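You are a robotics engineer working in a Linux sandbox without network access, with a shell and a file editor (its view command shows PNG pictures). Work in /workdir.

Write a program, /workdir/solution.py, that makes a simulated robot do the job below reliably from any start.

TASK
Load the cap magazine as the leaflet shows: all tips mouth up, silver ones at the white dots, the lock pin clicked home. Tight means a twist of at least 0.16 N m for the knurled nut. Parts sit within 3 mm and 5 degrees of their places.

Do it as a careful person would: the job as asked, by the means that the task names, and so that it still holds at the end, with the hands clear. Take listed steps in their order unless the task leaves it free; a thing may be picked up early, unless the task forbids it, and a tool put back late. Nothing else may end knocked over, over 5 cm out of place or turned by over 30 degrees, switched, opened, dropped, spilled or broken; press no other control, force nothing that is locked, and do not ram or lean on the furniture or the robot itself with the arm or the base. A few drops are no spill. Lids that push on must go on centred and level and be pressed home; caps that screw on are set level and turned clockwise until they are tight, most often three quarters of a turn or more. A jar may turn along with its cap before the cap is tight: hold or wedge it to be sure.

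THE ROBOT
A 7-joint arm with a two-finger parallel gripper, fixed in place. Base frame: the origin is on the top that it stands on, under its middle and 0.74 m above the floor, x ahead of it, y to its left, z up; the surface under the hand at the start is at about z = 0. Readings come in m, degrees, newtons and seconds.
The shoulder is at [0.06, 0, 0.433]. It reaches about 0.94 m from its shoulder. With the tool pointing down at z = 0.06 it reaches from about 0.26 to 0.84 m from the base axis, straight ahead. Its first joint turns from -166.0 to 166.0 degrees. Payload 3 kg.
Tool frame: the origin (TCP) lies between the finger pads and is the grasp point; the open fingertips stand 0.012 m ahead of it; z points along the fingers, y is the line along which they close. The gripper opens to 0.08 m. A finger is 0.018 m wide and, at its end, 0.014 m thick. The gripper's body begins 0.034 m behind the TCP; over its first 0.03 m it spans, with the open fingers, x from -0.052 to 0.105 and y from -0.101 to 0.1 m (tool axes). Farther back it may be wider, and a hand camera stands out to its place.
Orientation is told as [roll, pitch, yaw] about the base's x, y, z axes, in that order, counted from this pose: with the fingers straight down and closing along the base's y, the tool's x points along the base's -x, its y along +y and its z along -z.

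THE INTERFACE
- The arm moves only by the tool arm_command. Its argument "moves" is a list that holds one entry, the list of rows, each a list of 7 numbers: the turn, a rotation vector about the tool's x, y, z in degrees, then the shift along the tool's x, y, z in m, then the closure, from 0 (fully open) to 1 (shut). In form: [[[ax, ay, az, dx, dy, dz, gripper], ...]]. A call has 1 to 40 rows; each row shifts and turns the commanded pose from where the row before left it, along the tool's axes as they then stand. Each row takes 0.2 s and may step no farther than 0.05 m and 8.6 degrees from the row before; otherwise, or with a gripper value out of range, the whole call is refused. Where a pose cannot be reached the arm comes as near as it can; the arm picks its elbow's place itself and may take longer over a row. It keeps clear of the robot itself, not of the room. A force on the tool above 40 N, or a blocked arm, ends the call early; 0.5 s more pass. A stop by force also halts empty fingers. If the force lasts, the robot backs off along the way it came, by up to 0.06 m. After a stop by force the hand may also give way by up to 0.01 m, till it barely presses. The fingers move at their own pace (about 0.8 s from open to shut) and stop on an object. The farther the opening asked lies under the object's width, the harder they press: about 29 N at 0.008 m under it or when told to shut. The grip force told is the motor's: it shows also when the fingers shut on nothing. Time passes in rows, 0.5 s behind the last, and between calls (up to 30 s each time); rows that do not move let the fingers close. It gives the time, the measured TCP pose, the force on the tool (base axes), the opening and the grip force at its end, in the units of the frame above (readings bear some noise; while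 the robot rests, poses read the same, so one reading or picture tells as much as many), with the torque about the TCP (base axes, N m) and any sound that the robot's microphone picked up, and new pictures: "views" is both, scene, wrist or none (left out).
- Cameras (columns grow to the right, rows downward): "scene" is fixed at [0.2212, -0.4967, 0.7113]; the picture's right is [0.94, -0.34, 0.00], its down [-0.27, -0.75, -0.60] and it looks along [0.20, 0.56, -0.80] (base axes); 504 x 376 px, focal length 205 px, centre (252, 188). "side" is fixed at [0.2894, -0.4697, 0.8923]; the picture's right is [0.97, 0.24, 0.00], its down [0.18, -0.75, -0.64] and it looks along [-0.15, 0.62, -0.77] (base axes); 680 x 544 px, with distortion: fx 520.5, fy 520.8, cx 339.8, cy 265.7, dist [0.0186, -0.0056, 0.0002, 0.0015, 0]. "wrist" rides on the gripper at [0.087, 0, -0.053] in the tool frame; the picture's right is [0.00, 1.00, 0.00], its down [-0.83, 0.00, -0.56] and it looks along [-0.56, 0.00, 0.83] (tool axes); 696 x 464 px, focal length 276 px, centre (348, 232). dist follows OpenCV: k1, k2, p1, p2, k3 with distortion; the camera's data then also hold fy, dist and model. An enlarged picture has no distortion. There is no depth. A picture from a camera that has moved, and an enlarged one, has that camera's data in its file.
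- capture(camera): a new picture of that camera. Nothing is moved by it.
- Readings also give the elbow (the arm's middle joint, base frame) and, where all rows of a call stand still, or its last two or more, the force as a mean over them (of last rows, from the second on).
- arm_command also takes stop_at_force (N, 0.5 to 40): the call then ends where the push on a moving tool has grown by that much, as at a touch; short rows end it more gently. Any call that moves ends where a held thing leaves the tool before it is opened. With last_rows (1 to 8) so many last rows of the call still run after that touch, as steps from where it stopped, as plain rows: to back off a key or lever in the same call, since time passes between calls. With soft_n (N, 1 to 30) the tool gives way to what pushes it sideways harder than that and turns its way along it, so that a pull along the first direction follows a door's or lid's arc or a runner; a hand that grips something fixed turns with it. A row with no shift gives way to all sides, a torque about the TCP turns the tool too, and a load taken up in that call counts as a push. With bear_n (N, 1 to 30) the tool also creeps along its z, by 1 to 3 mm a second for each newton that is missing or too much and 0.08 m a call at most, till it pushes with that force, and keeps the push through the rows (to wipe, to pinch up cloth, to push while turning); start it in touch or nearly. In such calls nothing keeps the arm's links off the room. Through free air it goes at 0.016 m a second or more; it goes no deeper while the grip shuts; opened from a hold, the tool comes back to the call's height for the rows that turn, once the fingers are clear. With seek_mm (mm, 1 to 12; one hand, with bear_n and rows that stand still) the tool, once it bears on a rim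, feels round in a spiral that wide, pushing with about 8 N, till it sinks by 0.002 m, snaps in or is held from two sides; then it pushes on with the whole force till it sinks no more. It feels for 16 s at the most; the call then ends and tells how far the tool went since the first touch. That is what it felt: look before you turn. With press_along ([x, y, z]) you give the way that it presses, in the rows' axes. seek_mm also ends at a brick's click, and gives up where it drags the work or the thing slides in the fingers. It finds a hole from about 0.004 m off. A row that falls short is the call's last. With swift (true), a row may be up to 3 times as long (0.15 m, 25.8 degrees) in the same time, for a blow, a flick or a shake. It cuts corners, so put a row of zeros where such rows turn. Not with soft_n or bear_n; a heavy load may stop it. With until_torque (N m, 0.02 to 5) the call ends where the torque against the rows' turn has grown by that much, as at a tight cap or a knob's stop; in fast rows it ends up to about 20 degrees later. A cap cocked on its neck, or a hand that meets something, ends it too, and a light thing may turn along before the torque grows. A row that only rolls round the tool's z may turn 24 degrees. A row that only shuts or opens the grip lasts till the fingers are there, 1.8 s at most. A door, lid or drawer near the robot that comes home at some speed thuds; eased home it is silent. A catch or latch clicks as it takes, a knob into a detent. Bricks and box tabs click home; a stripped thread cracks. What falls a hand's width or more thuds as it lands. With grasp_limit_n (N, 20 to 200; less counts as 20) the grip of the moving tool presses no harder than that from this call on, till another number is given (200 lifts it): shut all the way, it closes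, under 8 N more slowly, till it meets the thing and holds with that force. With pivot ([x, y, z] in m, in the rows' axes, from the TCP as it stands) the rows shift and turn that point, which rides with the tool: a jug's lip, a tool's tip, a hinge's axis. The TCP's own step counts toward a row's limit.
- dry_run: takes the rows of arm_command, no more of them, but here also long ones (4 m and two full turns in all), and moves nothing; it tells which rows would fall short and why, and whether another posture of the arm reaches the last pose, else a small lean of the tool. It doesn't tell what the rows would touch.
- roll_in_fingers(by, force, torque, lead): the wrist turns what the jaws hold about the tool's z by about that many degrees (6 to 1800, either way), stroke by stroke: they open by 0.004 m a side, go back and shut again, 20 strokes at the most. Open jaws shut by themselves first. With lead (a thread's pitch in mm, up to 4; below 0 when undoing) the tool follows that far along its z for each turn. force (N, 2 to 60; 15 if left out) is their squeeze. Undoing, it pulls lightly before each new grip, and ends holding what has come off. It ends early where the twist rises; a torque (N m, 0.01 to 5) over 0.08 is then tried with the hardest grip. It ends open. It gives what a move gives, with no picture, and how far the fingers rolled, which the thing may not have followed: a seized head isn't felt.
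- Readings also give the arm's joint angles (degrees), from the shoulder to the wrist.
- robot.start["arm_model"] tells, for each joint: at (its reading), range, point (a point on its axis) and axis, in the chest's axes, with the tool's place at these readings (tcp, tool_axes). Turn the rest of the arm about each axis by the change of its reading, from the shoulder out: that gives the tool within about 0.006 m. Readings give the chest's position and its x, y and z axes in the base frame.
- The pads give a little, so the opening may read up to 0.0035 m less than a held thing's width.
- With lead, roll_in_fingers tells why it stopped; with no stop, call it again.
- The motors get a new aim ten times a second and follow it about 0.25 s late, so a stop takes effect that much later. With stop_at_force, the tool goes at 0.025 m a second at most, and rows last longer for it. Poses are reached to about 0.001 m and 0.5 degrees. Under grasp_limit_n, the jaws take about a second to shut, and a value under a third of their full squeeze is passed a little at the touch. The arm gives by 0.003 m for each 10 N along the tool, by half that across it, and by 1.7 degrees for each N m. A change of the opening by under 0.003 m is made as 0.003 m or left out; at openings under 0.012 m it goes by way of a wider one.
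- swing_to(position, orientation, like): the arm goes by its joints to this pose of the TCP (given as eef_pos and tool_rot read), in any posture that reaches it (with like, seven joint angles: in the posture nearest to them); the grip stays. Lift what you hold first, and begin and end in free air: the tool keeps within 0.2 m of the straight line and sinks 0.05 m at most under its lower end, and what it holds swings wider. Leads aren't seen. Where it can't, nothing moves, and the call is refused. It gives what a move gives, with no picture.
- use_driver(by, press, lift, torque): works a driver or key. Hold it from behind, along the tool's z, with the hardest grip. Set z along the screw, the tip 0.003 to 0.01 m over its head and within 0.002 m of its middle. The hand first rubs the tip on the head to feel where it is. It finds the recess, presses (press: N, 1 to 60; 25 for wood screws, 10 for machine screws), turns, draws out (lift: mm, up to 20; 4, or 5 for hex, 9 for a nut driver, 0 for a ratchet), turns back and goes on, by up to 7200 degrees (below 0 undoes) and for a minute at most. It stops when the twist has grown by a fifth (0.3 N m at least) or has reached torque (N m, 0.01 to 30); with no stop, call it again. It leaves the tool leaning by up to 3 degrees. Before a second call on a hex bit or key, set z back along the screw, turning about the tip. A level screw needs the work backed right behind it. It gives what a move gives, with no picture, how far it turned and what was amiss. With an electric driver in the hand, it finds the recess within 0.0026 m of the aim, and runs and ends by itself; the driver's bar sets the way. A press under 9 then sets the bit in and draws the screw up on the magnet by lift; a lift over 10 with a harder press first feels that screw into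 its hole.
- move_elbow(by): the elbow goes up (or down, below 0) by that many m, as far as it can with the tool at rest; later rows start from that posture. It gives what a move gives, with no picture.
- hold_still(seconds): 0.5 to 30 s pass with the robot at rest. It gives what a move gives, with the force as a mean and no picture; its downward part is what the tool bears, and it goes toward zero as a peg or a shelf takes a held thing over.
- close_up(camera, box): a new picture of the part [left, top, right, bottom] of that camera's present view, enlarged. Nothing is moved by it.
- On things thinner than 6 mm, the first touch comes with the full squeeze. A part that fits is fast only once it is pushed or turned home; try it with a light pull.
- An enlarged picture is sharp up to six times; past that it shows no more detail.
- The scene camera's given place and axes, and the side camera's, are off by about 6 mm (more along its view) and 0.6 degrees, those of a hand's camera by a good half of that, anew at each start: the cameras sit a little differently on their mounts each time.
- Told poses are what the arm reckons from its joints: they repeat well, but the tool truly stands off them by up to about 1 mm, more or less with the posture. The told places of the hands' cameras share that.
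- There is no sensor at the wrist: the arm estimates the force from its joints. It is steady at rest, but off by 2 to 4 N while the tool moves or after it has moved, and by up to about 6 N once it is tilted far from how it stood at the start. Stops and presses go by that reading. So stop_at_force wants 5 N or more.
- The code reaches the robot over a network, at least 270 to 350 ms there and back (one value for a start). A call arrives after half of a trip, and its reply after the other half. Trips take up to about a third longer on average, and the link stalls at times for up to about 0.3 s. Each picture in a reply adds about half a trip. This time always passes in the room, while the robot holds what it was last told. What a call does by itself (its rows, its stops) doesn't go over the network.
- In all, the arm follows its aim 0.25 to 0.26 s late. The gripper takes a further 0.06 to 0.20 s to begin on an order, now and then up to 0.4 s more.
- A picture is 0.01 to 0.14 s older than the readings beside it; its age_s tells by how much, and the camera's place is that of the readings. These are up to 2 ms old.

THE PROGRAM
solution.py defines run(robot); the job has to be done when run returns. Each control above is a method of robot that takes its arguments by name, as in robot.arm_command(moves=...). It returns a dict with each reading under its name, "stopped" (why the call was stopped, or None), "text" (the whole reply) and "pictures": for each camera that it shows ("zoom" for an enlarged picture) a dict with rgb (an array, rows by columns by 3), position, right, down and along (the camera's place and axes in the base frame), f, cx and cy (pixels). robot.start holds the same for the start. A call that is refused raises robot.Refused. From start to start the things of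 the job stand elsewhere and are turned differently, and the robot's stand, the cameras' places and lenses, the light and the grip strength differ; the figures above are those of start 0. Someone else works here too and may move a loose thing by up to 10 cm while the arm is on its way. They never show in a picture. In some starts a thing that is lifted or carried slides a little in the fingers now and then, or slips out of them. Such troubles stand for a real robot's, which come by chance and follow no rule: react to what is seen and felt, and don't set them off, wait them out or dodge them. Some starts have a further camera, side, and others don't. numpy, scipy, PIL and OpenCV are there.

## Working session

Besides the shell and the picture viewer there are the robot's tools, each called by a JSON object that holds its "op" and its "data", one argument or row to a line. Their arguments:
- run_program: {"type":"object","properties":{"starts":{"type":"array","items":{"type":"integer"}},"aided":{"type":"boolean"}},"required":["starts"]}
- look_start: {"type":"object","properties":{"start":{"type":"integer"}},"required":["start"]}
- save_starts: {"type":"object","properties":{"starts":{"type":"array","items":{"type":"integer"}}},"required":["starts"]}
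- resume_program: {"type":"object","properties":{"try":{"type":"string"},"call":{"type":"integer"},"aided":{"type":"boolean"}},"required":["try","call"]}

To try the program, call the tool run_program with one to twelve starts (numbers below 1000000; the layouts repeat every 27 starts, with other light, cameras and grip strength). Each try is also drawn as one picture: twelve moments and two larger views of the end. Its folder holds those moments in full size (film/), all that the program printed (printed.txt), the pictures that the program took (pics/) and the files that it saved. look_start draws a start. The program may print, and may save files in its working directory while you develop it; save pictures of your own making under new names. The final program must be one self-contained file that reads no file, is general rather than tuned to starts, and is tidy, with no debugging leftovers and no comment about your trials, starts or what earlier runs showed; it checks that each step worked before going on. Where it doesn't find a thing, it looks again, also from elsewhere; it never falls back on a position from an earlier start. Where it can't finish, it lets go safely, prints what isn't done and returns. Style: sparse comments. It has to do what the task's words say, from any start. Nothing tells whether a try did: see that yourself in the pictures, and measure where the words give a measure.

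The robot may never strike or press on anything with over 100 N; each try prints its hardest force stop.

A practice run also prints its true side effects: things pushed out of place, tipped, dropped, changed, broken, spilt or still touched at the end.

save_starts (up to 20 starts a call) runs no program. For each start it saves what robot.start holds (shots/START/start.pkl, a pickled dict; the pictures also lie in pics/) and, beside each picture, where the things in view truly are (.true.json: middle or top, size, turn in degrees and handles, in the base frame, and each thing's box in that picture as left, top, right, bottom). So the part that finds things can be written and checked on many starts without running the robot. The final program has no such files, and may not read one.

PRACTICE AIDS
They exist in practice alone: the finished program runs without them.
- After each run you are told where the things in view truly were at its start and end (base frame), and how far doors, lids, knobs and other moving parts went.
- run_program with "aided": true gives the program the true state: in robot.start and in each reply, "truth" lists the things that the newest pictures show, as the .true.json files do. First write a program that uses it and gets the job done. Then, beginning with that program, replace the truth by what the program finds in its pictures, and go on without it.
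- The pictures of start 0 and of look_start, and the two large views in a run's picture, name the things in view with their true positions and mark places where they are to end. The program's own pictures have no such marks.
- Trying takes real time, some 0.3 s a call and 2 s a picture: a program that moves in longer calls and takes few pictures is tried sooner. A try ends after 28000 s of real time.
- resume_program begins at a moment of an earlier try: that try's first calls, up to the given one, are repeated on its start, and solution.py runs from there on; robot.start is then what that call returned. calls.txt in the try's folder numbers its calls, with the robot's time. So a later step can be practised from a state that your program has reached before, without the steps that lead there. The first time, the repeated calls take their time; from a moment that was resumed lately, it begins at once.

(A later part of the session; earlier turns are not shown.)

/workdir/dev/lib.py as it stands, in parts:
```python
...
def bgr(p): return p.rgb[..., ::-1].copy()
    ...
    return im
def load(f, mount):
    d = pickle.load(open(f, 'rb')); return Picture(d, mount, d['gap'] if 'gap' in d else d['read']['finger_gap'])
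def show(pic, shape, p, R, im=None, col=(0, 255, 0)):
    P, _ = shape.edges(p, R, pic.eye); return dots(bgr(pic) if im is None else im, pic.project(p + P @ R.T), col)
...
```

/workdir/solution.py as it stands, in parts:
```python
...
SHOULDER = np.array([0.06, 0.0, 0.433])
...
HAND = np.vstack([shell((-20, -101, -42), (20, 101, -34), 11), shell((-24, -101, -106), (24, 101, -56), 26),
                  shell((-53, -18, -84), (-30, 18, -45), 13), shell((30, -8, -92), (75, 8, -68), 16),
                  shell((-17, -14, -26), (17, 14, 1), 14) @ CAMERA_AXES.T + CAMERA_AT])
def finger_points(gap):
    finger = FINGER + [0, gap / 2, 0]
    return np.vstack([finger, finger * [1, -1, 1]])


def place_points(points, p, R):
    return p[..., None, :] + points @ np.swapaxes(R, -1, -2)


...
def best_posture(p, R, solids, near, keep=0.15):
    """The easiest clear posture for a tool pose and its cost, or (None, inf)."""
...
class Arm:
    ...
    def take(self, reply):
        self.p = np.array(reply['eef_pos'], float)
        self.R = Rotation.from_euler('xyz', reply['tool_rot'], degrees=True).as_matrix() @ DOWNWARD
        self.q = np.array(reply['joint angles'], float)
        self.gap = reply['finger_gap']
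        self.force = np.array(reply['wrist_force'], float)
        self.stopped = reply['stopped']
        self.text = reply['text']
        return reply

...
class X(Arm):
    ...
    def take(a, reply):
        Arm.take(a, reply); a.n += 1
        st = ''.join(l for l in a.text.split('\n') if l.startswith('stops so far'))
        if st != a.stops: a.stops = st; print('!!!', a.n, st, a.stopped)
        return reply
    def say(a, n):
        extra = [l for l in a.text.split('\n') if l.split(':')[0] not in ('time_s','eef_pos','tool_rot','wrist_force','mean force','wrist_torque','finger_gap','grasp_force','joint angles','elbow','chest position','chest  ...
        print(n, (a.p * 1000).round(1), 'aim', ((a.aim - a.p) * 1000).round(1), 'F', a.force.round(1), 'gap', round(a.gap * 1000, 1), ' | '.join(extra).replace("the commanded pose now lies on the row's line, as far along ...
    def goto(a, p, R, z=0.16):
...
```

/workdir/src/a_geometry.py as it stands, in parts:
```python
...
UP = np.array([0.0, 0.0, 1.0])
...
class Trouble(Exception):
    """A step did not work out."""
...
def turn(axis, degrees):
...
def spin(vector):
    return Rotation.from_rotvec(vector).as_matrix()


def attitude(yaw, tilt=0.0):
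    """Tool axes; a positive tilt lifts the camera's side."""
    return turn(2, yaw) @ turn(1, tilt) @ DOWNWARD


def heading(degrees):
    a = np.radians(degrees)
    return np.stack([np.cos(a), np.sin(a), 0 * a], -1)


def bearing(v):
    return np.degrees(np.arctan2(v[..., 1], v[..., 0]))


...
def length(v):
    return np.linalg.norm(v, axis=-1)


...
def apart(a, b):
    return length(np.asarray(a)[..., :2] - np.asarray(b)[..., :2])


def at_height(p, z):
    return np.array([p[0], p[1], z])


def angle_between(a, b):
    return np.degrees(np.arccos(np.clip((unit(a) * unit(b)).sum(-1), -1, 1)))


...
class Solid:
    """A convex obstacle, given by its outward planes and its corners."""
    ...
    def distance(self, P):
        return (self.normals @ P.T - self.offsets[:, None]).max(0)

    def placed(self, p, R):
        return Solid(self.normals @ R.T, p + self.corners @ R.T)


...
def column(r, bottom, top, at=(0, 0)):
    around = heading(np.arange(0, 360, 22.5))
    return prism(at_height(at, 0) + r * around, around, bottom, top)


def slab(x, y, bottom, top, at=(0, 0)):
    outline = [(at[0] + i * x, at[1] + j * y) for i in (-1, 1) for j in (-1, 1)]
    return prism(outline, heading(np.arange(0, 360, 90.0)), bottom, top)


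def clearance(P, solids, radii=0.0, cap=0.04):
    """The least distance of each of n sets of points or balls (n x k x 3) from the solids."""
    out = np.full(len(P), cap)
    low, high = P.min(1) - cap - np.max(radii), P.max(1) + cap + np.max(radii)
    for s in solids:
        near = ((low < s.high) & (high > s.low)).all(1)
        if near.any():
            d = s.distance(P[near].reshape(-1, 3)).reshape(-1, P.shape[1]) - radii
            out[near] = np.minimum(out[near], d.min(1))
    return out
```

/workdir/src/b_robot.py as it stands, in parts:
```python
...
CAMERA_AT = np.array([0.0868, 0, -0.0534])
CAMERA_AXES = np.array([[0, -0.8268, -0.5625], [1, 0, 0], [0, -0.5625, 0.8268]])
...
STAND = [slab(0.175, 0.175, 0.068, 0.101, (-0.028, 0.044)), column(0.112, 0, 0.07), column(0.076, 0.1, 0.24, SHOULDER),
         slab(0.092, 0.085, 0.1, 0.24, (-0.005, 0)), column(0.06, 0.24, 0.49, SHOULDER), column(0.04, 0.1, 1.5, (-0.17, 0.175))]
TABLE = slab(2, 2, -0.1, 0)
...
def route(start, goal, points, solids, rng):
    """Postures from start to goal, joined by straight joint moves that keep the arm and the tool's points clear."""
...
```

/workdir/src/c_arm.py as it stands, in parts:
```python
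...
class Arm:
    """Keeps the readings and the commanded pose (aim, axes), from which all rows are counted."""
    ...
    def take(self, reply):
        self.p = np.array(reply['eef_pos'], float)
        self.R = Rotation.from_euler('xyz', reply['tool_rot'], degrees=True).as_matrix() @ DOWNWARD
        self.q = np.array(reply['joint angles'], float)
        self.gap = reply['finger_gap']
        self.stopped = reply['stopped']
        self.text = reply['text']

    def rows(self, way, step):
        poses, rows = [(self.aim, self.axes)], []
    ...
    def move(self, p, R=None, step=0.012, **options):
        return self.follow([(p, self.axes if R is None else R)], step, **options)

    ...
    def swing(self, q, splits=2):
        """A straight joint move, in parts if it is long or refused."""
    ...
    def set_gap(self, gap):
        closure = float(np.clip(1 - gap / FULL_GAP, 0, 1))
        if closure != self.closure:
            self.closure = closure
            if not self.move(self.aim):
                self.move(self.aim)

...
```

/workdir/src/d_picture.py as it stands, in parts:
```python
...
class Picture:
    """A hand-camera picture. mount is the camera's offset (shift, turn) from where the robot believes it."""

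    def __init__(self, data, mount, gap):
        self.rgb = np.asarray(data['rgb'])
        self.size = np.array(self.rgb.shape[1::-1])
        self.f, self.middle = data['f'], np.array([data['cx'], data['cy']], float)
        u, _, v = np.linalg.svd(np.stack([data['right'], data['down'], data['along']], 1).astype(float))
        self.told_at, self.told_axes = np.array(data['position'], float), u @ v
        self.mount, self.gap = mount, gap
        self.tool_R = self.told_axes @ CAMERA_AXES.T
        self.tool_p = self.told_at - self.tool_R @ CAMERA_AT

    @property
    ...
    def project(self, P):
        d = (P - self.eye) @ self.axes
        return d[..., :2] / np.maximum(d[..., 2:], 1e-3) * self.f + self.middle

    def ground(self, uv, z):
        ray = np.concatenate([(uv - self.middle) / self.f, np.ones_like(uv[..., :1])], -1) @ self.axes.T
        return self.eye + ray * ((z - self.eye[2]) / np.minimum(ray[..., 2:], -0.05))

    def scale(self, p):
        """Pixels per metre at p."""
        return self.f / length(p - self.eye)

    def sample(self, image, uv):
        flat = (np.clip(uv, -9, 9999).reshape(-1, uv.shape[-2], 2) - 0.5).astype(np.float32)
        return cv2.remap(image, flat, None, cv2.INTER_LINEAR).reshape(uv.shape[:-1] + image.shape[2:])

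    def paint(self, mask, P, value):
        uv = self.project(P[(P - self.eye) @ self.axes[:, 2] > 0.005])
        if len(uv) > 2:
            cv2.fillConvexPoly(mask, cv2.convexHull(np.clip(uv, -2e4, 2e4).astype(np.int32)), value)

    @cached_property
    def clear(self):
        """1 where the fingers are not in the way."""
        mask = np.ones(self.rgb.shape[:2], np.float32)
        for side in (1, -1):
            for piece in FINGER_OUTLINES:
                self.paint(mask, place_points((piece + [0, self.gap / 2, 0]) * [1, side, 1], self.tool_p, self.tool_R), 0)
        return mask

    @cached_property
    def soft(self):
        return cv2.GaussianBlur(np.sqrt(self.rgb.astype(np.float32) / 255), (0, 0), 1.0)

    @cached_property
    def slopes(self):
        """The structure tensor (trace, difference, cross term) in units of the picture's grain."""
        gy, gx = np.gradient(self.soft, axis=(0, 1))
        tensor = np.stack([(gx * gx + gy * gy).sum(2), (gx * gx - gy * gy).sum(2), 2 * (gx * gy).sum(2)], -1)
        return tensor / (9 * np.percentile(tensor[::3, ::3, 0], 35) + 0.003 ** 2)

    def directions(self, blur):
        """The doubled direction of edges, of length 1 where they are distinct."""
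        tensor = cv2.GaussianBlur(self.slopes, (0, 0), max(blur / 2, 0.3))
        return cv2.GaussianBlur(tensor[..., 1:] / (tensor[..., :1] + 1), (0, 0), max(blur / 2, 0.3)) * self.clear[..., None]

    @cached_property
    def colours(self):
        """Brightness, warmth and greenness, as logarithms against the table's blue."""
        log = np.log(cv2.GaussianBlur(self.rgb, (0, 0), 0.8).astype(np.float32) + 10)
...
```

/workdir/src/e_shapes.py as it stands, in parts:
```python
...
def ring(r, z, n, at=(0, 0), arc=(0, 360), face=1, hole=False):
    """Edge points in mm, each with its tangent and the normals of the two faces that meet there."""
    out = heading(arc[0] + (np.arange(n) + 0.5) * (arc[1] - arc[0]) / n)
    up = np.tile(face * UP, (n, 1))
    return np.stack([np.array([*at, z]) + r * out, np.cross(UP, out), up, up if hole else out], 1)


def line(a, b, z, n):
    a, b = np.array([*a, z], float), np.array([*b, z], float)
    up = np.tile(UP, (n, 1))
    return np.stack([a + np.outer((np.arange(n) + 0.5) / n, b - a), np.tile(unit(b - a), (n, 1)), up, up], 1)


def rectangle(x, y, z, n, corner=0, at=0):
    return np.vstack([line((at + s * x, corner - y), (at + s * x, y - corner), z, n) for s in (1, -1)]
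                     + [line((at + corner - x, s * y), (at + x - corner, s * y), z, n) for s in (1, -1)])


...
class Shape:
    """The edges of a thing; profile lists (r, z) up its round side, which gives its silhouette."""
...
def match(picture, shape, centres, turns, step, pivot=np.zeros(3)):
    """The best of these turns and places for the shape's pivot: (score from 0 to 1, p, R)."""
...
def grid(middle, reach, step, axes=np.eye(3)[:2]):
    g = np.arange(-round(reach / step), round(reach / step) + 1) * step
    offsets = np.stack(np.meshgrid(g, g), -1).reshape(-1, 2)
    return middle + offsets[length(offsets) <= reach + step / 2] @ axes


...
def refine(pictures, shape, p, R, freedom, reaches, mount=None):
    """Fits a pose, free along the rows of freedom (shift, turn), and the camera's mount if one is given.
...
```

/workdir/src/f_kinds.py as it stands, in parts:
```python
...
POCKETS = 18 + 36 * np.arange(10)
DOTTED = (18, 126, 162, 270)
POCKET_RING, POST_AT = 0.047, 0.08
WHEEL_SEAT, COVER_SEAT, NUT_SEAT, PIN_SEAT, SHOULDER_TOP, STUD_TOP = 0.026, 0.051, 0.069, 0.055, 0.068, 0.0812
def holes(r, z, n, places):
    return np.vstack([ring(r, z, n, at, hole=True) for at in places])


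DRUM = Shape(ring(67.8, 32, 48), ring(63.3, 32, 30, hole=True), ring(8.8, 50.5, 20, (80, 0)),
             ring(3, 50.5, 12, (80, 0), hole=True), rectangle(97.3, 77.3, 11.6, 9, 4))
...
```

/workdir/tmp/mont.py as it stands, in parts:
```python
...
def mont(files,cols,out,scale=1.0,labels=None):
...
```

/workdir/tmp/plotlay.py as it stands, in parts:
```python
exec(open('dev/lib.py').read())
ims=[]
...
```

```bash
cd /workdir && python3 - <<'E'
import re
s=open('src/f_kinds.py').read()
head=s[:s.index('DRUM = Shape')]
body='''UPRIGHT, LYING, INVERTED = turn(1, [0, 90, 180])


class Kind:
    """rests: (axes, height of the origin) on a flat top; period: how it repeats about its axis, 0 if it is round."""

    def __init__(self, name, shape, solids, radius, period, rests=((UPRIGHT, 0),), middle=0.0):
        self.name, self.shape, self.solids, self.radius, self.period = name, shape, solids, radius, period
        self.rests, self.middle = rests, middle * UP
        self.corners = np.vstack([s.corners for s in solids])
        self.extent = length(self.corners - self.middle).max()


DRUM = Kind('drum', Shape(ring(67.8, 32, 48), ring(63.3, 32, 30, hole=True), ring(8.8, 50.5, 20, (80, 0)),
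                          holes(3, 50.5, 12, [(80, 0)]), rectangle(97.3, 77.3, 11.6, 9, 4)),
            [slab(0.0973, 0.0773, 0, 0.0116), column(0.068, 0, 0.032), column(0.008, 0, SHOULDER_TOP),
             column(0.004, 0, STUD_TOP), column(0.0088, 0, 0.0505, (POST_AT, 0))], 0.068, 360, middle=0.032)
WHEEL = Kind('wheel', Shape(ring(60.3, 13.2, 30), holes(8.3, 13.2, 8, 47 * heading(POCKETS)[:, :2]),
                            holes(3.6, 13.3, 12, 31 * heading(DOTTED)[:, :2]), ring(14.9, 25, 12), dee(8.4, 5.5, 25)),
             [column(0.0605, 0, 0.0132), column(0.015, 0, 0.025)], 0.06, 360, middle=0.013)
COVER = Kind('cover', Shape(ring(14.9, 17.9, 24), dee(8.4, 5.5, 17.9), ring(64, 4, 40, arc=(22, 338)),
                            holes(4.05, 4, 12, [(80, 0)]), holes(7.1, 4, 12, [(0, 47)]),
                            line((62, 21.2), (85, 10.8), 4, 8), line((62, -21.2), (85, -10.8), 4, 8)),
             [column(0.064, 0, 0.004), slab(0.016, 0.014, 0, 0.004, (0.076, 0)), column(0.015, 0, 0.018)], 0.064, 360, middle=0.004)
NUT = Kind('nut', Shape(ring(14.85, 16, 30), holes(4.25, 16, 12, [(0, 0)]), ring(14.85, 5.9, 24, face=-1),
                        profile=[((14.85, 6), (14.85, 15), 3)]),
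           [column(0.015, 0, 0.016)], 0.015, 0, middle=0.011)
TIP = Shape(ring(8, 22.8, 24), holes(6.25, 22.8, 20, [(0, 0)]),
            profile=[((3, 0), (5.6, 2), 1), ((5.6, 2), (7.4, 4.5), 1), ((7.4, 4.5), (8, 8), 2), ((8, 8), (8, 21), 5)])
SILVER, COPPER = (Kind(f'{metal} tip', TIP, [column(0.008, 0, 0.0228)], 0.008, 0, ((UPRIGHT, 0), (LYING, 0.008)), 0.013)
                  for metal in ('silver', 'copper'))
PIN = Kind('pin', Shape(ring(8, 0, 20, face=-1), ring(6.4, 19, 14), ring(1.6, -20, 6, face=-1),
                        profile=[((1.6, -20), (2.7, -16), 2), ((2.7, -16), (2.7, -1), 5), ((8, 1), (8, 16.5), 8),
                                 ((8, 17), (6.4, 19), 1)]),
           [column(0.008, 0, 0.019), column(0.003, -0.02, 0)], 0.008, 0, ((LYING, 0.008), (UPRIGHT, 0.021)), 0.009)
HOLES = {'long block': [(x, y) for x in (-20, 20) for y in (-40, 0, 40)],
         'square block': [(x, y) for x in (-20, 20) for y in (-20, 20)]}
LONG_BLOCK = Kind('long block', Shape(rectangle(36, 57, 15, 14, 6), holes(8.6, 15, 8, HOLES['long block'])),
                  [slab(0.036, 0.057, 0, 0.015)], 0.038, 180, middle=0.015)
SQUARE_BLOCK = Kind('square block', Shape(rectangle(36, 36, 15, 12, 6), holes(8.6, 15, 8, HOLES['square block'])),
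                    [slab(0.037, 0.037, 0, 0.015)], 0.038, 90, middle=0.015)
PIN_BLOCK = Kind('pin block', Shape(rectangle(20, 20, 21, 10, 5), holes(3.6, 21, 10, [(0, 0)])),
                 [slab(0.02, 0.02, 0, 0.021)], 0.022, 90, middle=0.021)
CLUTTER = Kind('something', None, [column(0.015, 0, 0.028)], 0.015, 0)
LEAFLET = Kind('leaflet', None, [Solid([(1, 0, 0), (-1, 0, 0), (0, -265, 156.5), (0, 265, 36.5), UP],
                                       [(x, *yz) for x in (-0.215, 0.215)
                                        for yz in ((-0.006, 0), (0.154, 0.272), (0.2, 0))])], 0.2, 360)
WANTED = {WHEEL: 1, SILVER: 4, COPPER: 6, COVER: 1, NUT: 1, PIN: 1}


class Thing:
    def __init__(self, kind, p, R):
        self.kind, self.p, self.R = kind, p, R

    @property
    def middle(self):
        return self.p + self.R @ self.kind.middle

    @property
    def solids(self):
        return [s.placed(self.p, self.R) for s in self.kind.solids]

    @property
    def yaw(self):
        return bearing(self.R[:, 0])


class Room:
    """What is known to be where."""

    def __init__(self):
        self.furniture = [*STAND, TABLE]
        self.drum, self.fixed, self.loose = None, [], []

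    def solids(self, *but):
        return self.furniture + [s for t in self.fixed + self.loose if t not in but for s in t.solids]

    def all(self, *kinds):
        return [t for t in self.loose if t.kind in kinds]

    def missing(self):
        return [k for k, n in WANTED.items() if sum(t.kind is k for t in self.fixed + self.loose) < n]


'''
open('src/f_kinds.py','w').write(head+body)
s=open('src/d_picture.py').read()
s=s.replace('''    def __init__(self, data, mount, gap):''','''    def __init__(self, data, mount, tool_p, tool_R, gap):''')
s=s.replace('''        self.mount, self.gap = mount, gap
        self.tool_R = self.told_axes @ CAMERA_AXES.T
        self.tool_p = self.told_at - self.tool_R @ CAMERA_AT
''','''        self.mount, self.tool_p, self.tool_R, self.gap = mount, tool_p, tool_R, gap
''')
s=s.rstrip('\n')+'''

    @cached_property
    def odd(self):
        """1 where something else than the table shows."""
        coarse = np.clip(self.colours * 100 + 128, 0, 255).astype(np.uint8)
        local = self.colours - (cv2.medianBlur(coarse, 31).astype(np.float32) - 128) / 100
        bright, warm, green = np.moveaxis(self.colours, 2, 0)
        return ((warm > 0.22) | (abs(green) > 0.15) | (bright < -0.95)
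                | (local[..., 1] > 0.1) | (local[..., 0] > 0.2) & (bright > -0.2)).astype(np.uint8)

    @cached_property
    def table(self):
        """The outline of the table top in the picture."""
        _, labels, stats, _ = cv2.connectedComponentsWithStats(cv2.erode(1 - self.odd, np.ones((5, 5), np.uint8)))
        blue = np.bincount(labels.ravel(), ((abs(self.colours[..., 1]) < 0.12) & (abs(self.colours[..., 0]) < 0.4)).ravel())
        blue[0] = 0
        return cv2.convexHull(cv2.findNonZero((blue >= 0.2 * blue.max())[labels].astype(np.uint8)))[:, 0]


'''
open('src/d_picture.py','w').write(s)
s=open('dev/lib.py').read()
s=s.replace('''def load(f, mount):
    d = pickle.load(open(f, 'rb')); return Picture(d, mount, d['gap'] if 'gap' in d else d['read']['finger_gap'])''','''def pic_of(d, mount):
    if 'tool_p' in d: return Picture(d, mount, d['tool_p'], d['tool_R'], d['gap'])
    R = np.stack([d['right'], d['down'], d['along']], 1) @ CAMERA_AXES.T
    return Picture(d, mount, np.array(d['position']) - R @ CAMERA_AT, R, d['gap'] if 'gap' in d else d['read']['finger_gap'])
def load(f, mount): return pic_of(pickle.load(open(f, 'rb')), mount)''')
open('dev/lib.py','w').write(s)
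E
cat > tmp/t1.py <<'E'
exec(open('dev/lib.py').read())
ims=[]
for s,j in ((29,1),(33,6),(39,11),(40,6),(47,11),(50,1),(52,6),(43,11),(42,1),(52,1),(50,0),(52,0)):
    d=pickle.load(open(f'runs/011_start{s}/survey.pkl','rb'))
    p=pic_of(d['pics'][j],np.zeros(6))
    im=bgr(p); im[p.odd>0]=im[p.odd>0]*0.5+[0,127,127]; im[p.clear<.5]//=3
    cv2.polylines(im,[p.table],True,(0,0,255),2)
    ims.append(im)
mont(ims,3,'tmp/a.png',0.75)
E
python3 tmp/t1.py
```

```text
(no output)
```

View /workdir/tmp/a.png

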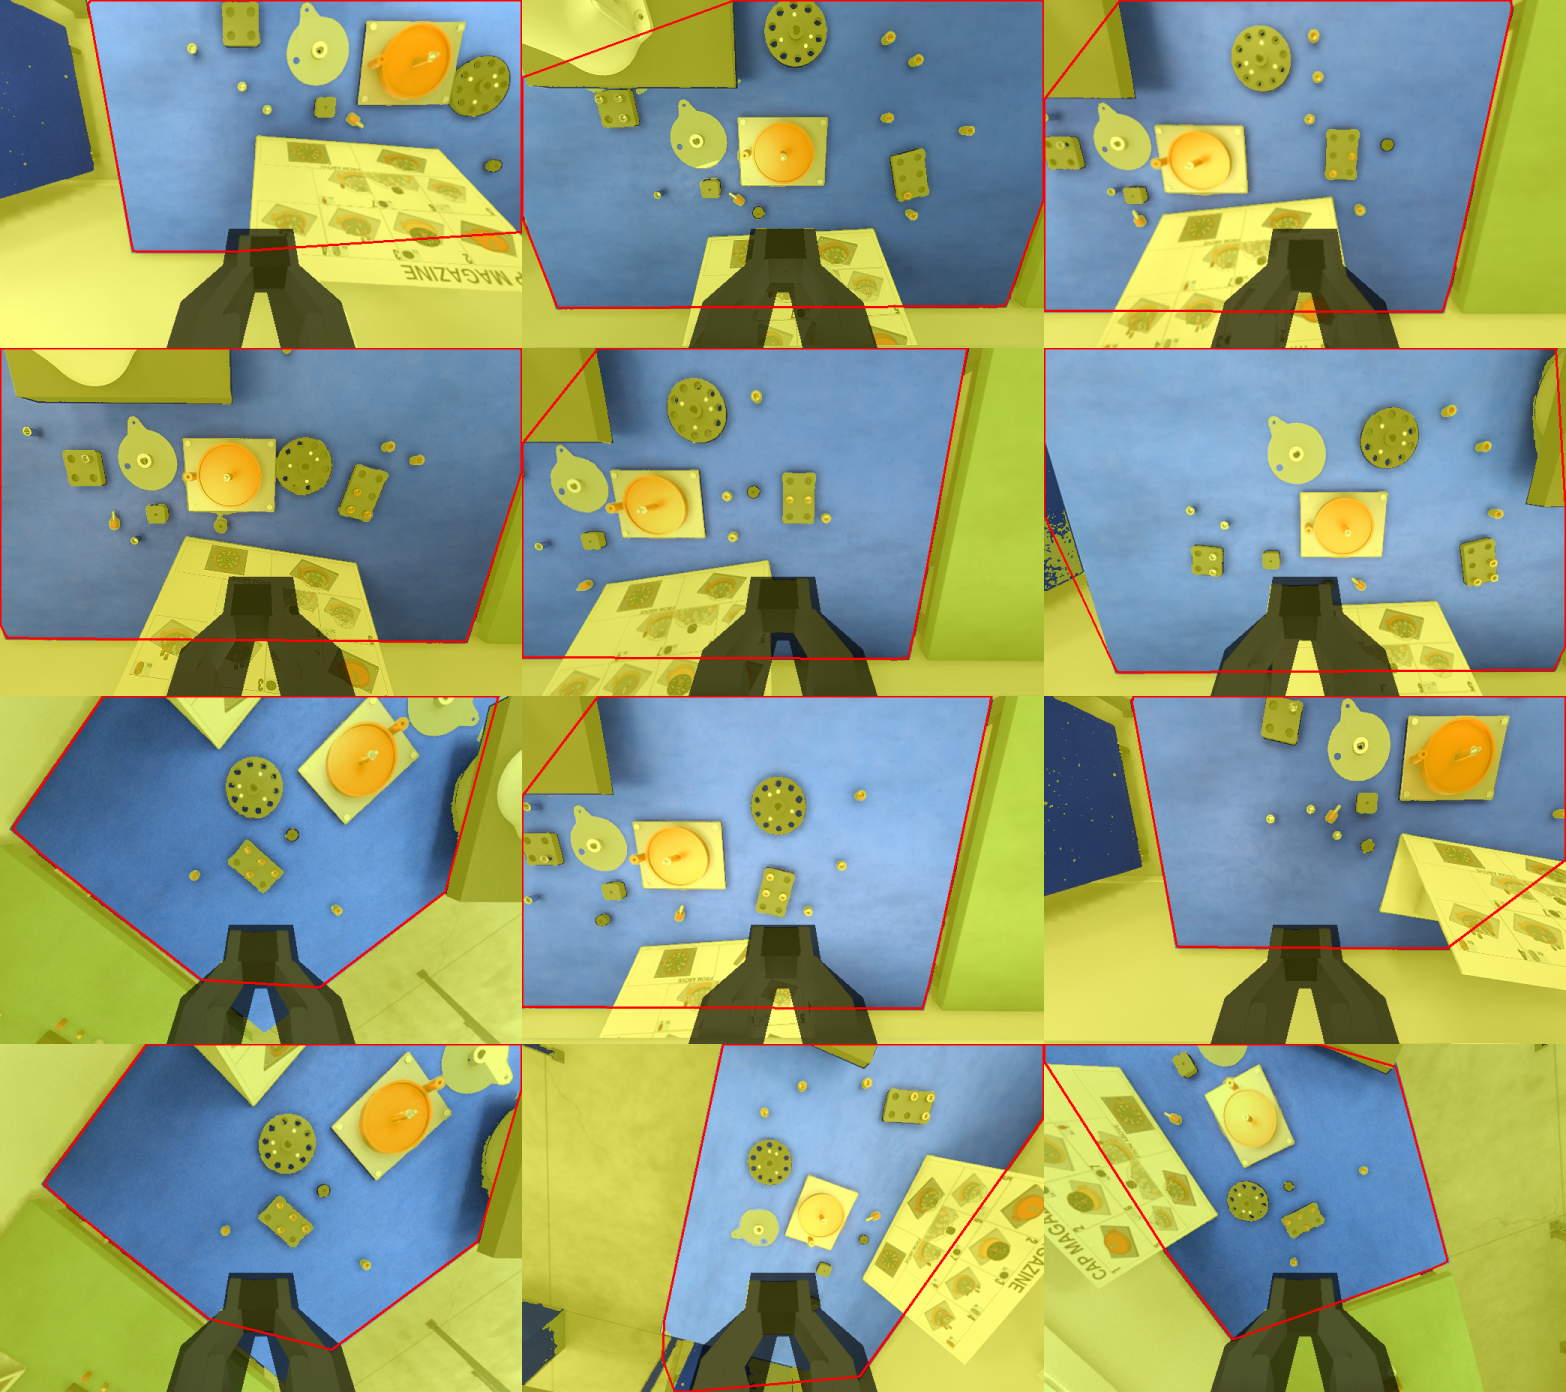

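```bash
cd /workdir && python3 - <<'E'
s=open('src/d_picture.py').read()
s=s.replace("((warm > 0.22) | (abs(green) > 0.15) | (bright < -0.95)","((abs(warm) > 0.22) | (abs(green) > 0.15) | (bright < -0.95)")
open('src/d_picture.py','w').write(s)
s=open('src/a_geometry.py').read()
s=s.replace('''def clearance(P, solids, radii=0.0, cap=0.04):
    """The least distance of each of n sets of points or balls (n x k x 3) from the solids."""
    out = np.full(len(P), cap)
    low, high = P.min(1) - cap - np.max(radii), P.max(1) + cap + np.max(radii)
''','''def clearance(P, solids, radii=0.0, cap=0.04, beneath=True):
    """The least distance of each of n sets of points or balls (n x k x 3) from the solids, or from those not beneath it."""
    out = np.full(len(P), cap)
    low, high = P.min(1) - cap - np.max(radii), P.max(1) + cap + np.max(radii)
    if not beneath:
        low[:, 2] += cap - 0.0005
''')
open('src/a_geometry.py','w').write(s)
s=open('src/c_arm.py').read()
s=s.replace('''        self.text = reply['text']
''','''        self.text = reply['text']
        return reply
''')
open('src/c_arm.py','w').write(s)
s=open('src/f_kinds.py').read()
s=s.replace('''    def missing(self):''','''    def floor(self, p, below, *but):
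        """The height of the highest top at p that lies lower than below."""
        return max(s.high[2] for s in self.solids(*but)
                   if s is TABLE or (s.high[2] < below and s.distance(at_height(p, s.high[2] - 0.001)[None])[0] < 0))

    def missing(self):''')
open('src/f_kinds.py','w').write(s)
E
cat > src/g_sight.py <<'E'
# ---------------------------------------------------------------- finding things

SURE = 0.3
LEAFLET_FACE = np.array([[0.21, 0, 0], [0, 0.1565, 0.265]])


class Sight:
    def __init__(self, arm, room):
        self.arm, self.room, self.mount = arm, room, np.zeros(6)
        self.lens = arm.robot.start['pictures']['wrist']

    def picture(self, p=None, radius=None):
        """A new picture, enlarged to that radius round p if one is given."""
        arm = self.arm
        if p is None:
            reply = arm.take(arm.robot.capture(camera='wrist'))
        else:
            d = ((p - arm.p) @ arm.R - CAMERA_AT) @ CAMERA_AXES
            size, focal = np.array(np.shape(self.lens['rgb'])[1::-1]), self.lens['f'] / max(d[2], 0.02)
            half = size / 2 * np.clip(2 * radius * focal / size[1], 1 / 6, 1)
            middle = np.clip(d[:2] * focal + size / 2, half, size - half)
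            reply = arm.take(arm.robot.close_up(camera='wrist', box=[int(round(x)) for x in (*middle - half, *middle + half)]))
        return Picture(reply['pictures']['wrist' if p is None else 'zoom'], self.mount, arm.p, arm.R, arm.gap)

    def fit(self, picture, kind, around, reach, rest, floor=0.0, yaw=None, play=180):
        """The best pose of a kind that rests on the floor near a place: (quality, thing)."""
        axes, height = rest
        step = np.clip(max(kind.radius / 12, reach / 12), 0.001, 0.004)
        period = kind.period if axes is UPRIGHT else 360 * (axes is LYING)
        span, pace = min(period / 2, 180 if yaw is None else play), min(np.degrees(1.4 * step / kind.extent), 8)
        turns = turn(2, (yaw or 0) + np.arange(-(span // pace), span // pace + 1) * pace) @ axes
        centres = grid(at_height(around, floor + height + (axes @ kind.middle)[2]), reach, step)
        _, p, R = match(picture, kind.shape, centres, turns, step, kind.middle)
        freedom = PLANAR if period else SLIDING
        _, p, R = refine([picture], kind.shape, p, R, freedom, (1.3 * step, 0.7 * step))
        if kind is WHEEL and span > 18:
            _, p, R = match(picture, kind.shape, p[None], turn(2, POCKETS - 18) @ R, 0.001)
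        share, p, R = refine([picture], kind.shape, p, R, freedom, (0.001, 0.0007))
        return np.sqrt(share * max(match(picture, kind.shape, p[None], [R], 0.0007)[0], 0)), Thing(kind, p, R)

    def tint(self, picture, thing):
        mask = np.zeros(picture.rgb.shape[:2], np.uint8)
        body = thing.solids[0].corners
        picture.paint(mask, 0.8 * body + 0.2 * body.mean(0), 1)
        shown = mask * picture.clear > 0
        return np.median(picture.colours[shown], 0) if shown.any() else np.full(3, np.nan)

    def metal(self, picture, thing):
        return COPPER if self.tint(picture, thing)[1] > 0.8 else SILVER

    def coloured_right(self, picture, thing):
        bright, warm, green = self.tint(picture, thing)
        if thing.kind is PIN:
            return warm > 0.8 and green < -0.38
        if thing.kind is COPPER:
            return warm > 0.8 and green > -0.45
        if thing.kind is SILVER:
            return warm < 0.8 and bright > -0.9
        return warm < 0.8 and (bright > -0.5 if thing.kind is COVER else bright < 0)

    def find_drum(self, picture):
        cell = 0.003
        g = np.arange(-0.6, 0.6, cell)
        places = at_height(picture.eye, 0.032) + np.stack([*np.meshgrid(g, g), np.zeros((len(g), len(g)))], -1)
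        warm = picture.sample((picture.colours[..., 1] > 0.75).astype(np.float32), picture.project(places))
        r = length(np.stack(np.meshgrid(*[np.arange(-32, 33) * cell] * 2), -1))
        inside, outside = r < 0.064, (r > 0.08) & (r < 0.096)
        score = cv2.filter2D(warm, -1, inside / inside.sum() - outside / outside.sum())
        for _ in range(3):
            spot = places.reshape(-1, 3)[score.argmax()]
            quality, drum = self.fit(self.picture(spot, 0.14), DRUM, spot, 0.018, DRUM.rests[0])
            if quality > 0.42:
                return drum
            score[apart(places, spot) < 0.06] = -1
        return None

    def find_wall(self, picture):
        """The wall stands along the table's edge behind the drum."""
        outline = picture.table[(picture.table > 4).all(1) & (picture.table < picture.size - 4).all(1)]
        corners = picture.ground(np.vstack([outline, picture.table]).astype(float), 0.0)
        normals = heading(self.room.drum.yaw + 90 + np.arange(-15, 15.1, 0.5))
        depth = corners @ normals.T
        sideways = np.where(depth > depth.max(0) - 0.008, corners @ np.cross(UP, normals).T, np.nan)
        k = (np.nanmax(sideways, 0) - np.nanmin(sideways, 0) - 0.001 * abs(np.arange(len(normals)) - 30)).argmax()
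        return slab(1, 2, 0, 2, (depth[:, k].max() + 1, 0)).placed(0 * UP, turn(2, bearing(normals[k])))

    def find_leaflet(self, picture):
        """The pose at which its face covers paper, and has the table round it: (score, thing)."""
        bright, warm, _ = np.moveaxis(picture.colours, 2, 0)
        paper = np.where((bright > 0) & (warm > 0.3), 1.0, np.where(picture.odd, -0.2, -1.0))
        rim = [(x, 0) for x in np.linspace(-1, 1, 15)] + [(x, y) for x in (-1, 1) for y in np.linspace(0.05, 1, 10)]
        inward = np.array([(-x * (abs(x) == 1) / 0.21, (y == 0) / 0.308) for x, y in rim])
        drum = self.room.drum
        best = (-1, drum.p + 0.2 * drum.R[:, 1], drum.yaw)
        for reach, step, span, pace in ((0.4, 0.012, 48, 4), (0.018, 0.003, 5, 1)):
            field = cv2.GaussianBlur((paper * picture.clear).astype(np.float32), (0, 0), 0.4 * step * picture.scale(drum.p))
            places, found = grid(best[1], reach, step), []
            for yaw in best[2] + np.arange(-span, span + 1, pace):
                inner, outer = (picture.sample(field, picture.project(
                    places[:, None] + (rim + side * (0.003 + 0.7 * step) * inward) @ LEAFLET_FACE @ turn(2, yaw).T)) for side in (1, -1))
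                score = np.minimum(inner, -outer).clip(0).mean(1) + 0.3 * inner.mean(1)
                found.append((score.max(), places[score.argmax()], yaw))
            best = max(found, key=lambda f: f[0])
        return best[0], Thing(LEAFLET, best[1], turn(2, best[2]))

    def calibrate(self, pictures):
        drum = self.room.drum
        share, drum.p, drum.R = refine(pictures, DRUM.shape, drum.p, drum.R, LEVEL, (0.006, 0.003, 0.0015, 0.001, 0.0007), self.mount)
        return share

    def scan(self):
        """Adds the things on the table that are in view and not yet known."""
        picture, room = self.picture(), self.room
        unknown = cv2.fillConvexPoly(np.zeros_like(picture.odd), picture.table, 1) & (picture.clear > 0)
        unknown = cv2.erode(unknown, np.ones((7, 7), np.uint8)) & picture.odd
        for outline in cv2.findContours(unknown, cv2.RETR_LIST, cv2.CHAIN_APPROX_SIMPLE)[0]:
            if cv2.contourArea(outline) < np.pi * (0.013 * picture.f / picture.eye[2]) ** 2:
                cv2.drawContours(unknown, [outline], 0, 1, -1)

        def explain(solids, margin):
            mask = np.zeros_like(unknown)
            for s in solids:
                picture.paint(mask, s.corners, 1)
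            unknown[cv2.dilate(mask, cv2.getStructuringElement(cv2.MORPH_ELLIPSE, (2 * margin + 1,) * 2)) > 0] = 0

        explain(STAND + [s for t in room.fixed for s in t.solids], 4)
        explain([s for t in room.loose if t.kind is not CLUTTER for s in t.solids], 3)
        cell = 0.0015
        g = np.arange(-0.45, 0.45, cell)
        places = at_height(picture.eye, 0.012) + np.stack([*np.meshgrid(g, g), np.zeros((len(g), len(g)))], -1)
        pixels = picture.project(places)
        near = (apart(places, picture.eye) < 0.9 * picture.eye[2]) & (apart(places, SHOULDER) < 0.95)
        for block in room.all(LONG_BLOCK, SQUARE_BLOCK):
            self.scan_block(block)
        for _ in range(45):
            depth = cv2.distanceTransform(picture.sample(unknown, pixels) * near, cv2.DIST_L2, 5) * cell
            spot, radius = places.reshape(-1, 3)[depth.argmax()], depth.max()
            if radius < 0.0035:
                break
            thing = self.identify(spot, radius)
            if thing:
                self.add(thing)
                explain(thing.solids + (self.scan_block(thing) if thing.kind.name in HOLES else []), 3)
            elif 0.006 < radius < 0.03 and clearance(spot[None, None], room.solids(), beneath=False)[0] > 0.015:
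                room.loose.append(Thing(CLUTTER, at_height(spot, 0), UPRIGHT))
            explain([column(0.8 * radius if thing else 1.3 * radius, 0.011, 0.013, spot)], 1)

    def add(self, thing):
        """Enters a thing unless it is known already; it takes the place of what could not be named there."""
        room = self.room
        if all(t.kind is not thing.kind or apart(t.middle, thing.middle) > 0.012 for t in room.loose + room.fixed):
            room.loose = [t for t in room.loose if t.kind is not CLUTTER or apart(t.p, thing.middle) > thing.kind.extent + 0.012]
            room.loose.append(thing)

    def identify(self, spot, radius):
        picture = self.picture(spot, 1.8 * radius + 0.025)
        kinds = [k for k in (*WANTED, LONG_BLOCK, SQUARE_BLOCK, PIN_BLOCK)
                 if (0.012 if k is COVER else 0.4 * k.radius) < radius < 1.6 * k.radius + 0.005
                 and (k.shape is TIP or not any(t.kind is k for t in self.room.loose + self.room.fixed))]
        found = []
        for kind in kinds:
            reach = 0.012 + 0.4 * abs(kind.radius - radius) + 0.02 * (kind is LONG_BLOCK)
            for rest in kind.rests[:1 if kind is PIN else 2] if kind is not COPPER else ():
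                quality, thing = self.fit(picture, kind, spot, reach, rest)
                if kind is SILVER:
                    thing.kind = self.metal(picture, thing)
                if quality > SURE and self.coloured_right(picture, thing):
                    found.append((quality + 2 * min(kind.extent, 0.07), thing))
        return max(found, key=lambda f: f[0])[1] if found else None

    def scan_block(self, block):
        """Adds the tips that stand in a block and gives their solids."""
        if apart(block.p, self.arm.p + self.arm.R @ CAMERA_AT) > 0.3:
            return []
        picture, solids = self.picture(block.middle, 0.075), []
        for hole in HOLES[block.kind.name]:
            tip = self.tip_at(picture, block.p + block.R @ np.array([*hole, 4]) / 1000)
            if tip:
                self.add(tip)
                solids += tip.solids
        return solids

    def tip_at(self, picture, p):
        """The tip that stands in a dark hole at p, if there is one."""
        quality, tip = self.fit(picture, SUNK_TIP, p, 0.003, (UPRIGHT, 0), p[2])
        bright, warm, _ = self.tint(picture, tip)
        if quality > SURE and (warm > 0.9 or bright > -0.4):
            return Thing(self.metal(picture, tip), tip.p, tip.R)
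        return None


E
python3 - <<'E'
s=open('/workdir/src/f_kinds.py').read()
s=s.replace('''PIN = Kind(''','''SUNK_TIP = Kind('tip', Shape(ring(8, 22.8, 24), holes(6.25, 22.8, 20, [(0, 0)]), profile=[((8, 14), (8, 21), 3)]),
                [column(0.008, 0.015, 0.0228)], 0.008, 0, middle=0.019)
PIN = Kind(''')
open('/workdir/src/f_kinds.py','w').write(s)
E
cat > src/h_plan.py <<'E'
# ---------------------------------------------------------------- choosing poses

WAYS_OUT = [0.05 * UP, 0.02 * UP] + [0.06 * h + z * UP for z in (0.05, 0.005) for h in heading(np.arange(0, 360, 45))]


class Approach:
    """A working pose of the tool; it is reached from posture by way of hover and above."""

    def __init__(self, p, R, above, hover, posture, cost):
        self.p, self.R, self.above, self.hover, self.posture, self.cost = p, R, above, hover, posture, cost


def approaches(solids, near, p, R, costs, gap, rise=0.0, load=None, margin=0.004):
    """The tool poses at which hand and arm keep clear, best first. load: the points of what is held there."""
    fingers = finger_points(gap)
    heights = np.linspace(0, rise, 4 if rise else 1)
    finger_room = np.min([clearance(place_points(fingers, p + h * UP, R), solids, beneath=False) for h in heights], 0)
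    hand_room = np.min([clearance(place_points(HAND, p + h * UP, R), solids) for h in heights], 0)
    costs = costs + 5000 * np.maximum(0.007 - finger_room, 0) + 1500 * np.maximum(0.018 - hand_room, 0)
    queue = [(costs[i], i, None) for i in np.nonzero((finger_room > 0.3 * margin) & (hand_room > margin))[0]]
    heapq.heapify(queue)
    while queue:
        cost, i, approach = heapq.heappop(queue)
        if approach:
            yield approach
            continue
        q, effort = best_posture(p[i], R[i], solids, near)
        if q is None:
            continue
        above, way, posture = p[i] + rise * UP, 0 * UP, q
        if rise:
            way, posture = way_out(solids, q, above, R[i], np.vstack([fingers, HAND]), None if load is None else load + rise * UP)
        if posture is not None:
            cost += effort + 200 * length(way[:2])
            heapq.heappush(queue, (cost, i, Approach(p[i], R[i], above, above + way, posture, cost)))


def way_out(solids, q, p, R, points, load):
    points = place_points(points, p, R)
    if load is not None:
        points = np.vstack([points, load])
    at_first = clearance(points[None], solids)[0]
    room = np.min([clearance(points + share * np.array(WAYS_OUT)[:, None], solids) + 0.008 * (1 - share)
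                   for share in (0.25, 0.5, 0.75, 1)], 0)
    for k in np.argsort(-np.minimum(room, 0.012), kind='stable')[:4]:
        if room[k] > max(min(at_first - 0.001, 0.008), 0.002):
            posture = best_posture(p + WAYS_OUT[k], R, solids, q, 0.6)[0]
            if posture is not None and abs(posture - q).max() < 45:
                return WAYS_OUT[k], posture
    return 0 * UP, None


def viewpoints(target, distance, yaw):
    """Tool poses that see the target in the middle of the part of the picture that the fingers leave free."""
    leans = [0 * UP] + [np.radians(a) * h for a in (12, 24, 36) for h in heading(np.arange(0, 360, 45))]
    options = [(spin(lean), offset) for lean in leans for offset in range(-180, 180, 20)]
    R = np.array([L @ attitude(yaw + offset, 22) for L, offset in options])
    p = np.array([target + distance * L[:, 2] for L, _ in options]) - R @ CAMERA_AT
    return p, R, np.array([angle_between(L[:, 2], UP) + 0.4 * abs(offset) for L, offset in options])


E
cat > src/i_job.py <<'E'
# ---------------------------------------------------------------- the job

STATIONS = [(-0.33, -0.06), (0, -0.06), (0.3, -0.06), (0.3, -0.25), (0, -0.27), (-0.33, -0.25), (-0.3, 0.15), (0.3, 0.15),
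            (0, 0.1), (-0.55, -0.05), (0.55, -0.05)]


class Job:
    def __init__(self, robot):
        self.arm, self.room = Arm(robot), Room()
        self.sight = Sight(self.arm, self.room)
        self.rng = np.random.default_rng(0)
        self.held = None

    def travel(self, posture, *more):
        points = [HAND, finger_points(self.arm.gap)] + [s.corners for s in (self.held.solids if self.held else ())]
        for q in route(self.arm.q, posture, np.vstack(points), self.room.solids() + list(more), self.rng):
            if not self.arm.swing(q):
                raise Trouble('the arm was stopped on its way')

    def stand_at(self, p, R, costs, *more):
        for spot in approaches(self.room.solids() + list(more), self.arm.q, p, R, costs, self.arm.gap, margin=0.02):
            self.travel(spot.posture, *more)
            return self.arm.rest()
        raise Trouble('no place to look from')

    def look_round(self):
        """Finds the drum, the wall and the leaflet."""
        arm, room, sight = self.arm, self.room, self.sight
        arm.closure = 1.0
        arm.move(at_height(arm.p, max(arm.p[2], 0.42)), step=0.04)
        unseen = slab(2, 2, 0, 0.3)
        for direction, radius in ((20, 0.3), (-30, 0.3), (65, 0.3), (0, 0.36), (-75, 0.3), (110, 0.3)):
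            R = attitude(direction, 15)
            eye = at_height(SHOULDER, 0.6) + radius * heading(direction)
            self.travel(best_posture(eye - R @ CAMERA_AT, R, room.solids() + [unseen], arm.q)[0], unseen)
            arm.rest()
            picture = sight.picture()
            room.drum = sight.find_drum(picture)
            if room.drum:
                break
        else:
            raise Trouble('the drum was not found')
        room.fixed.append(room.drum)
        wall = sight.find_wall(picture)
        self.stand_at(*viewpoints(room.drum.p + 0.08 * room.drum.R[:, 1], 0.58, room.drum.yaw + 90), unseen, wall)
        picture, first = sight.picture(), picture
        room.furniture.append(sight.find_wall(picture))
        score, leaflet = max(sight.find_leaflet(first), sight.find_leaflet(picture), key=lambda f: f[0])
        if score > 0.25:
            room.fixed.append(leaflet)

    def calibrate(self):
        """Finds how the camera sits on the hand, and the drum's exact place, from views all round it."""
        drum, pictures = self.room.drum, []
        offsets = np.arange(-40, 41, 10)
        outward = bearing(drum.p - SHOULDER)
        for yaw, height in ((0, 0.25), (0, 0.125), (80, 0.125), (-80, 0.125), (-140, 0.125), (-100, 0.25)):
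            try:
                self.stand_at(np.tile(at_height(drum.p, height), (len(offsets), 1)), attitude(outward + yaw + offsets), 0.5 * abs(offsets))
            except Trouble:
                continue
            pictures.append(self.sight.picture(drum.middle, 0.11))
        if len(pictures) < 3 or self.sight.calibrate(pictures) < 0.4:
            raise Trouble('the drum could not be measured')

    def survey(self):
        """Finds the loose things anew."""
        room, drum = self.room, self.room.drum
        room.loose = []
        self.arm.set_gap(0)
        for k, place in enumerate(STATIONS):
            target = drum.p + drum.R[:, :2] @ place
            if apart(target, SHOULDER) < 0.9:
                self.stand_at(*viewpoints(target, 0.47, drum.yaw + 90))
                self.sight.scan()
            if k >= 2 and not room.missing():
                break


E
cat > dev/hook.py <<'E'
import pickle, time
np.set_printoptions(precision=4, suppress=True, linewidth=170)
LOG = open('log.txt', 'w'); T0 = time.time(); TRUTH = {}; SAVE = [True]
def log(*a): print(*a, file=LOG, flush=True)
def mm(p): return str((np.array(p) * 1000).round(1).tolist())
_take = Arm.take
def take(self, reply):
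    _take(self, reply); self.n = getattr(self, 'n', -1) + 1; self.t = reply['time_s']; self.F = reply['wrist_force']
    if 'truth' in reply: self.truth = reply['truth']
    extra = [l for l in self.text.split('\n') if l.split(':')[0] not in ('time_s','eef_pos','tool_rot','wrist_force','mean force','wrist_torque','finger_gap','grasp_force','joint angles','elbow','chest position','chest axes','stops so far','truth',"joints allow a turn about the tool's z of") and 'picture' not in l and l.strip()]
    if extra: log(f'  [{self.n}] t{self.t}', mm(self.p), 'F', self.F, 'gap', round(self.gap * 1000, 1), ' | '.join(extra).replace("the commanded pose now lies on the row's line, as far along as the tool got", '').replace('the force on the tool changed by as much as was asked', 'FORCE')[:400])
    return reply
Arm.take = take
_reaches = Arm.reaches
def reaches(self, way):
    r = _reaches(self, way); self.n += 1
    if not r: log('  dry run refuses')
    return r
Arm.reaches = reaches
_picture = Sight.picture
def picture(self, p=None, radius=None):
    pic = _picture(self, p, radius); pic.n = self.arm.n; pic.truth = getattr(self.arm, 'truth', None)
    if SAVE[0]:
        ok, png = cv2.imencode('.jpg', pic.rgb[..., ::-1], [cv2.IMWRITE_JPEG_QUALITY, 97, cv2.IMWRITE_JPEG_SAMPLING_FACTOR, cv2.IMWRITE_JPEG_SAMPLING_FACTOR_444])
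        with open('shots.pkl', 'ab') as f:
            pickle.dump(dict(n=pic.n, jpg=png, f=pic.f, cx=pic.middle[0], cy=pic.middle[1], position=pic.told_at, right=pic.told_axes[:, 0], down=pic.told_axes[:, 1], along=pic.told_axes[:, 2],
                             tool_p=pic.tool_p, tool_R=pic.tool_R, gap=pic.gap, mount=self.mount.copy(), truth=pic.truth, at=p, radius=radius), f)
    return pic
Sight.picture = picture
def nearest(pic, thing):
    if not pic.truth: return ''
    t = min(pic.truth, key=lambda t: apart(np.array(t['centre']), thing.middle))
    return f"| {t['name']} d{apart(np.array(t['centre']), thing.middle) * 1000:.1f} yaw{t['yaw']} tilt{t['tilt']} z{t['foot_top_z'][0]}"
_fit = Sight.fit
def fit(self, pic, kind, around, reach, rest, *a, **k):
    q, t = _fit(self, pic, kind, around, reach, rest, *a, **k)
    log(f'  fit[{pic.n}] {kind.name} {"up" if rest[0] is UPRIGHT else "lying" if rest[0] is LYING else "inv"} q{q:.2f}', mm(t.p), f'yaw{t.yaw if rest[0] is UPRIGHT else bearing(t.R[:, 2]):.1f} tint', self.tint(pic, t).round(2), nearest(pic, t))
    return q, t
Sight.fit = fit
def traced(cls, name, show=lambda r: ''):
    f = getattr(cls, name)
    def g(self, *a, **k):
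        arm = self.arm if hasattr(self, 'arm') else self
        log(f'{name}[{arm.n}] t{arm.t} real{time.time() - T0:.0f}', *[x.kind.name + mm(x.p) if isinstance(x, Thing) else x.name if isinstance(x, Kind) else mm(x) if isinstance(x, np.ndarray) and x.shape == (3,) else round(x, 4) if isinstance(x, float) else '' for x in a])
        try: r = f(self, *a, **k)
        except Trouble as e: log(f'  TROUBLE in {name}[{arm.n}]: {e}'); raise
        s = show(r)
        if s: log('  ->', s)
        return r
    setattr(cls, name, g)
traced(Sight, 'identify', lambda t: t.kind.name if t else 'nothing')
traced(Sight, 'find_leaflet', lambda r: f'{r[0]:.2f} {mm(r[1].p + r[1].R[:, 1] * 0.0965)} {r[1].yaw:.1f}')
traced(Sight, 'find_wall', lambda s: f'{s.corners[0]} {bearing(s.normals[0]):.1f} {-s.offsets[2]:.3f}')
traced(Sight, 'calibrate', lambda r: f'share {r:.2f}')
for n in ('scan',): traced(Sight, n)
for n in ('look_round', 'calibrate', 'survey'): traced(Job, n)
E
cat > dev/s1.py <<'E'
def run(robot):
    job = Job(robot)
    try:
        job.look_round(); job.calibrate(); log('mount', job.sight.mount * [1000, 1000, 1000, 57.3, 57.3, 57.3], 'drum', mm(job.room.drum.p), job.room.drum.yaw)
        job.survey()
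    except Trouble as e: print('trouble', e)
    pickle.dump(dict(drum=(job.room.drum.p, job.room.drum.R), wall=job.room.furniture[-1].__dict__, things=[(t.kind.name, t.p, t.R) for t in job.room.fixed + job.room.loose], mount=job.sight.mount), open('room.pkl', 'wb'))
    print('missing', [k.name for k in job.room.missing()], len(job.room.loose), 'real', round(time.time() - T0))
E
cat > x.sh <<'E'
#!/bin/bash
# dev build: sources + logging hooks (+ an experiment that overrides run)
cd /workdir; cat src/*.py dev/hook.py ${1:+dev/$1.py} > solution.py
E
./x.sh s1; python3 -c "import ast;ast.parse(open('/workdir/solution.py').read())"
```

```text
(no output)
```

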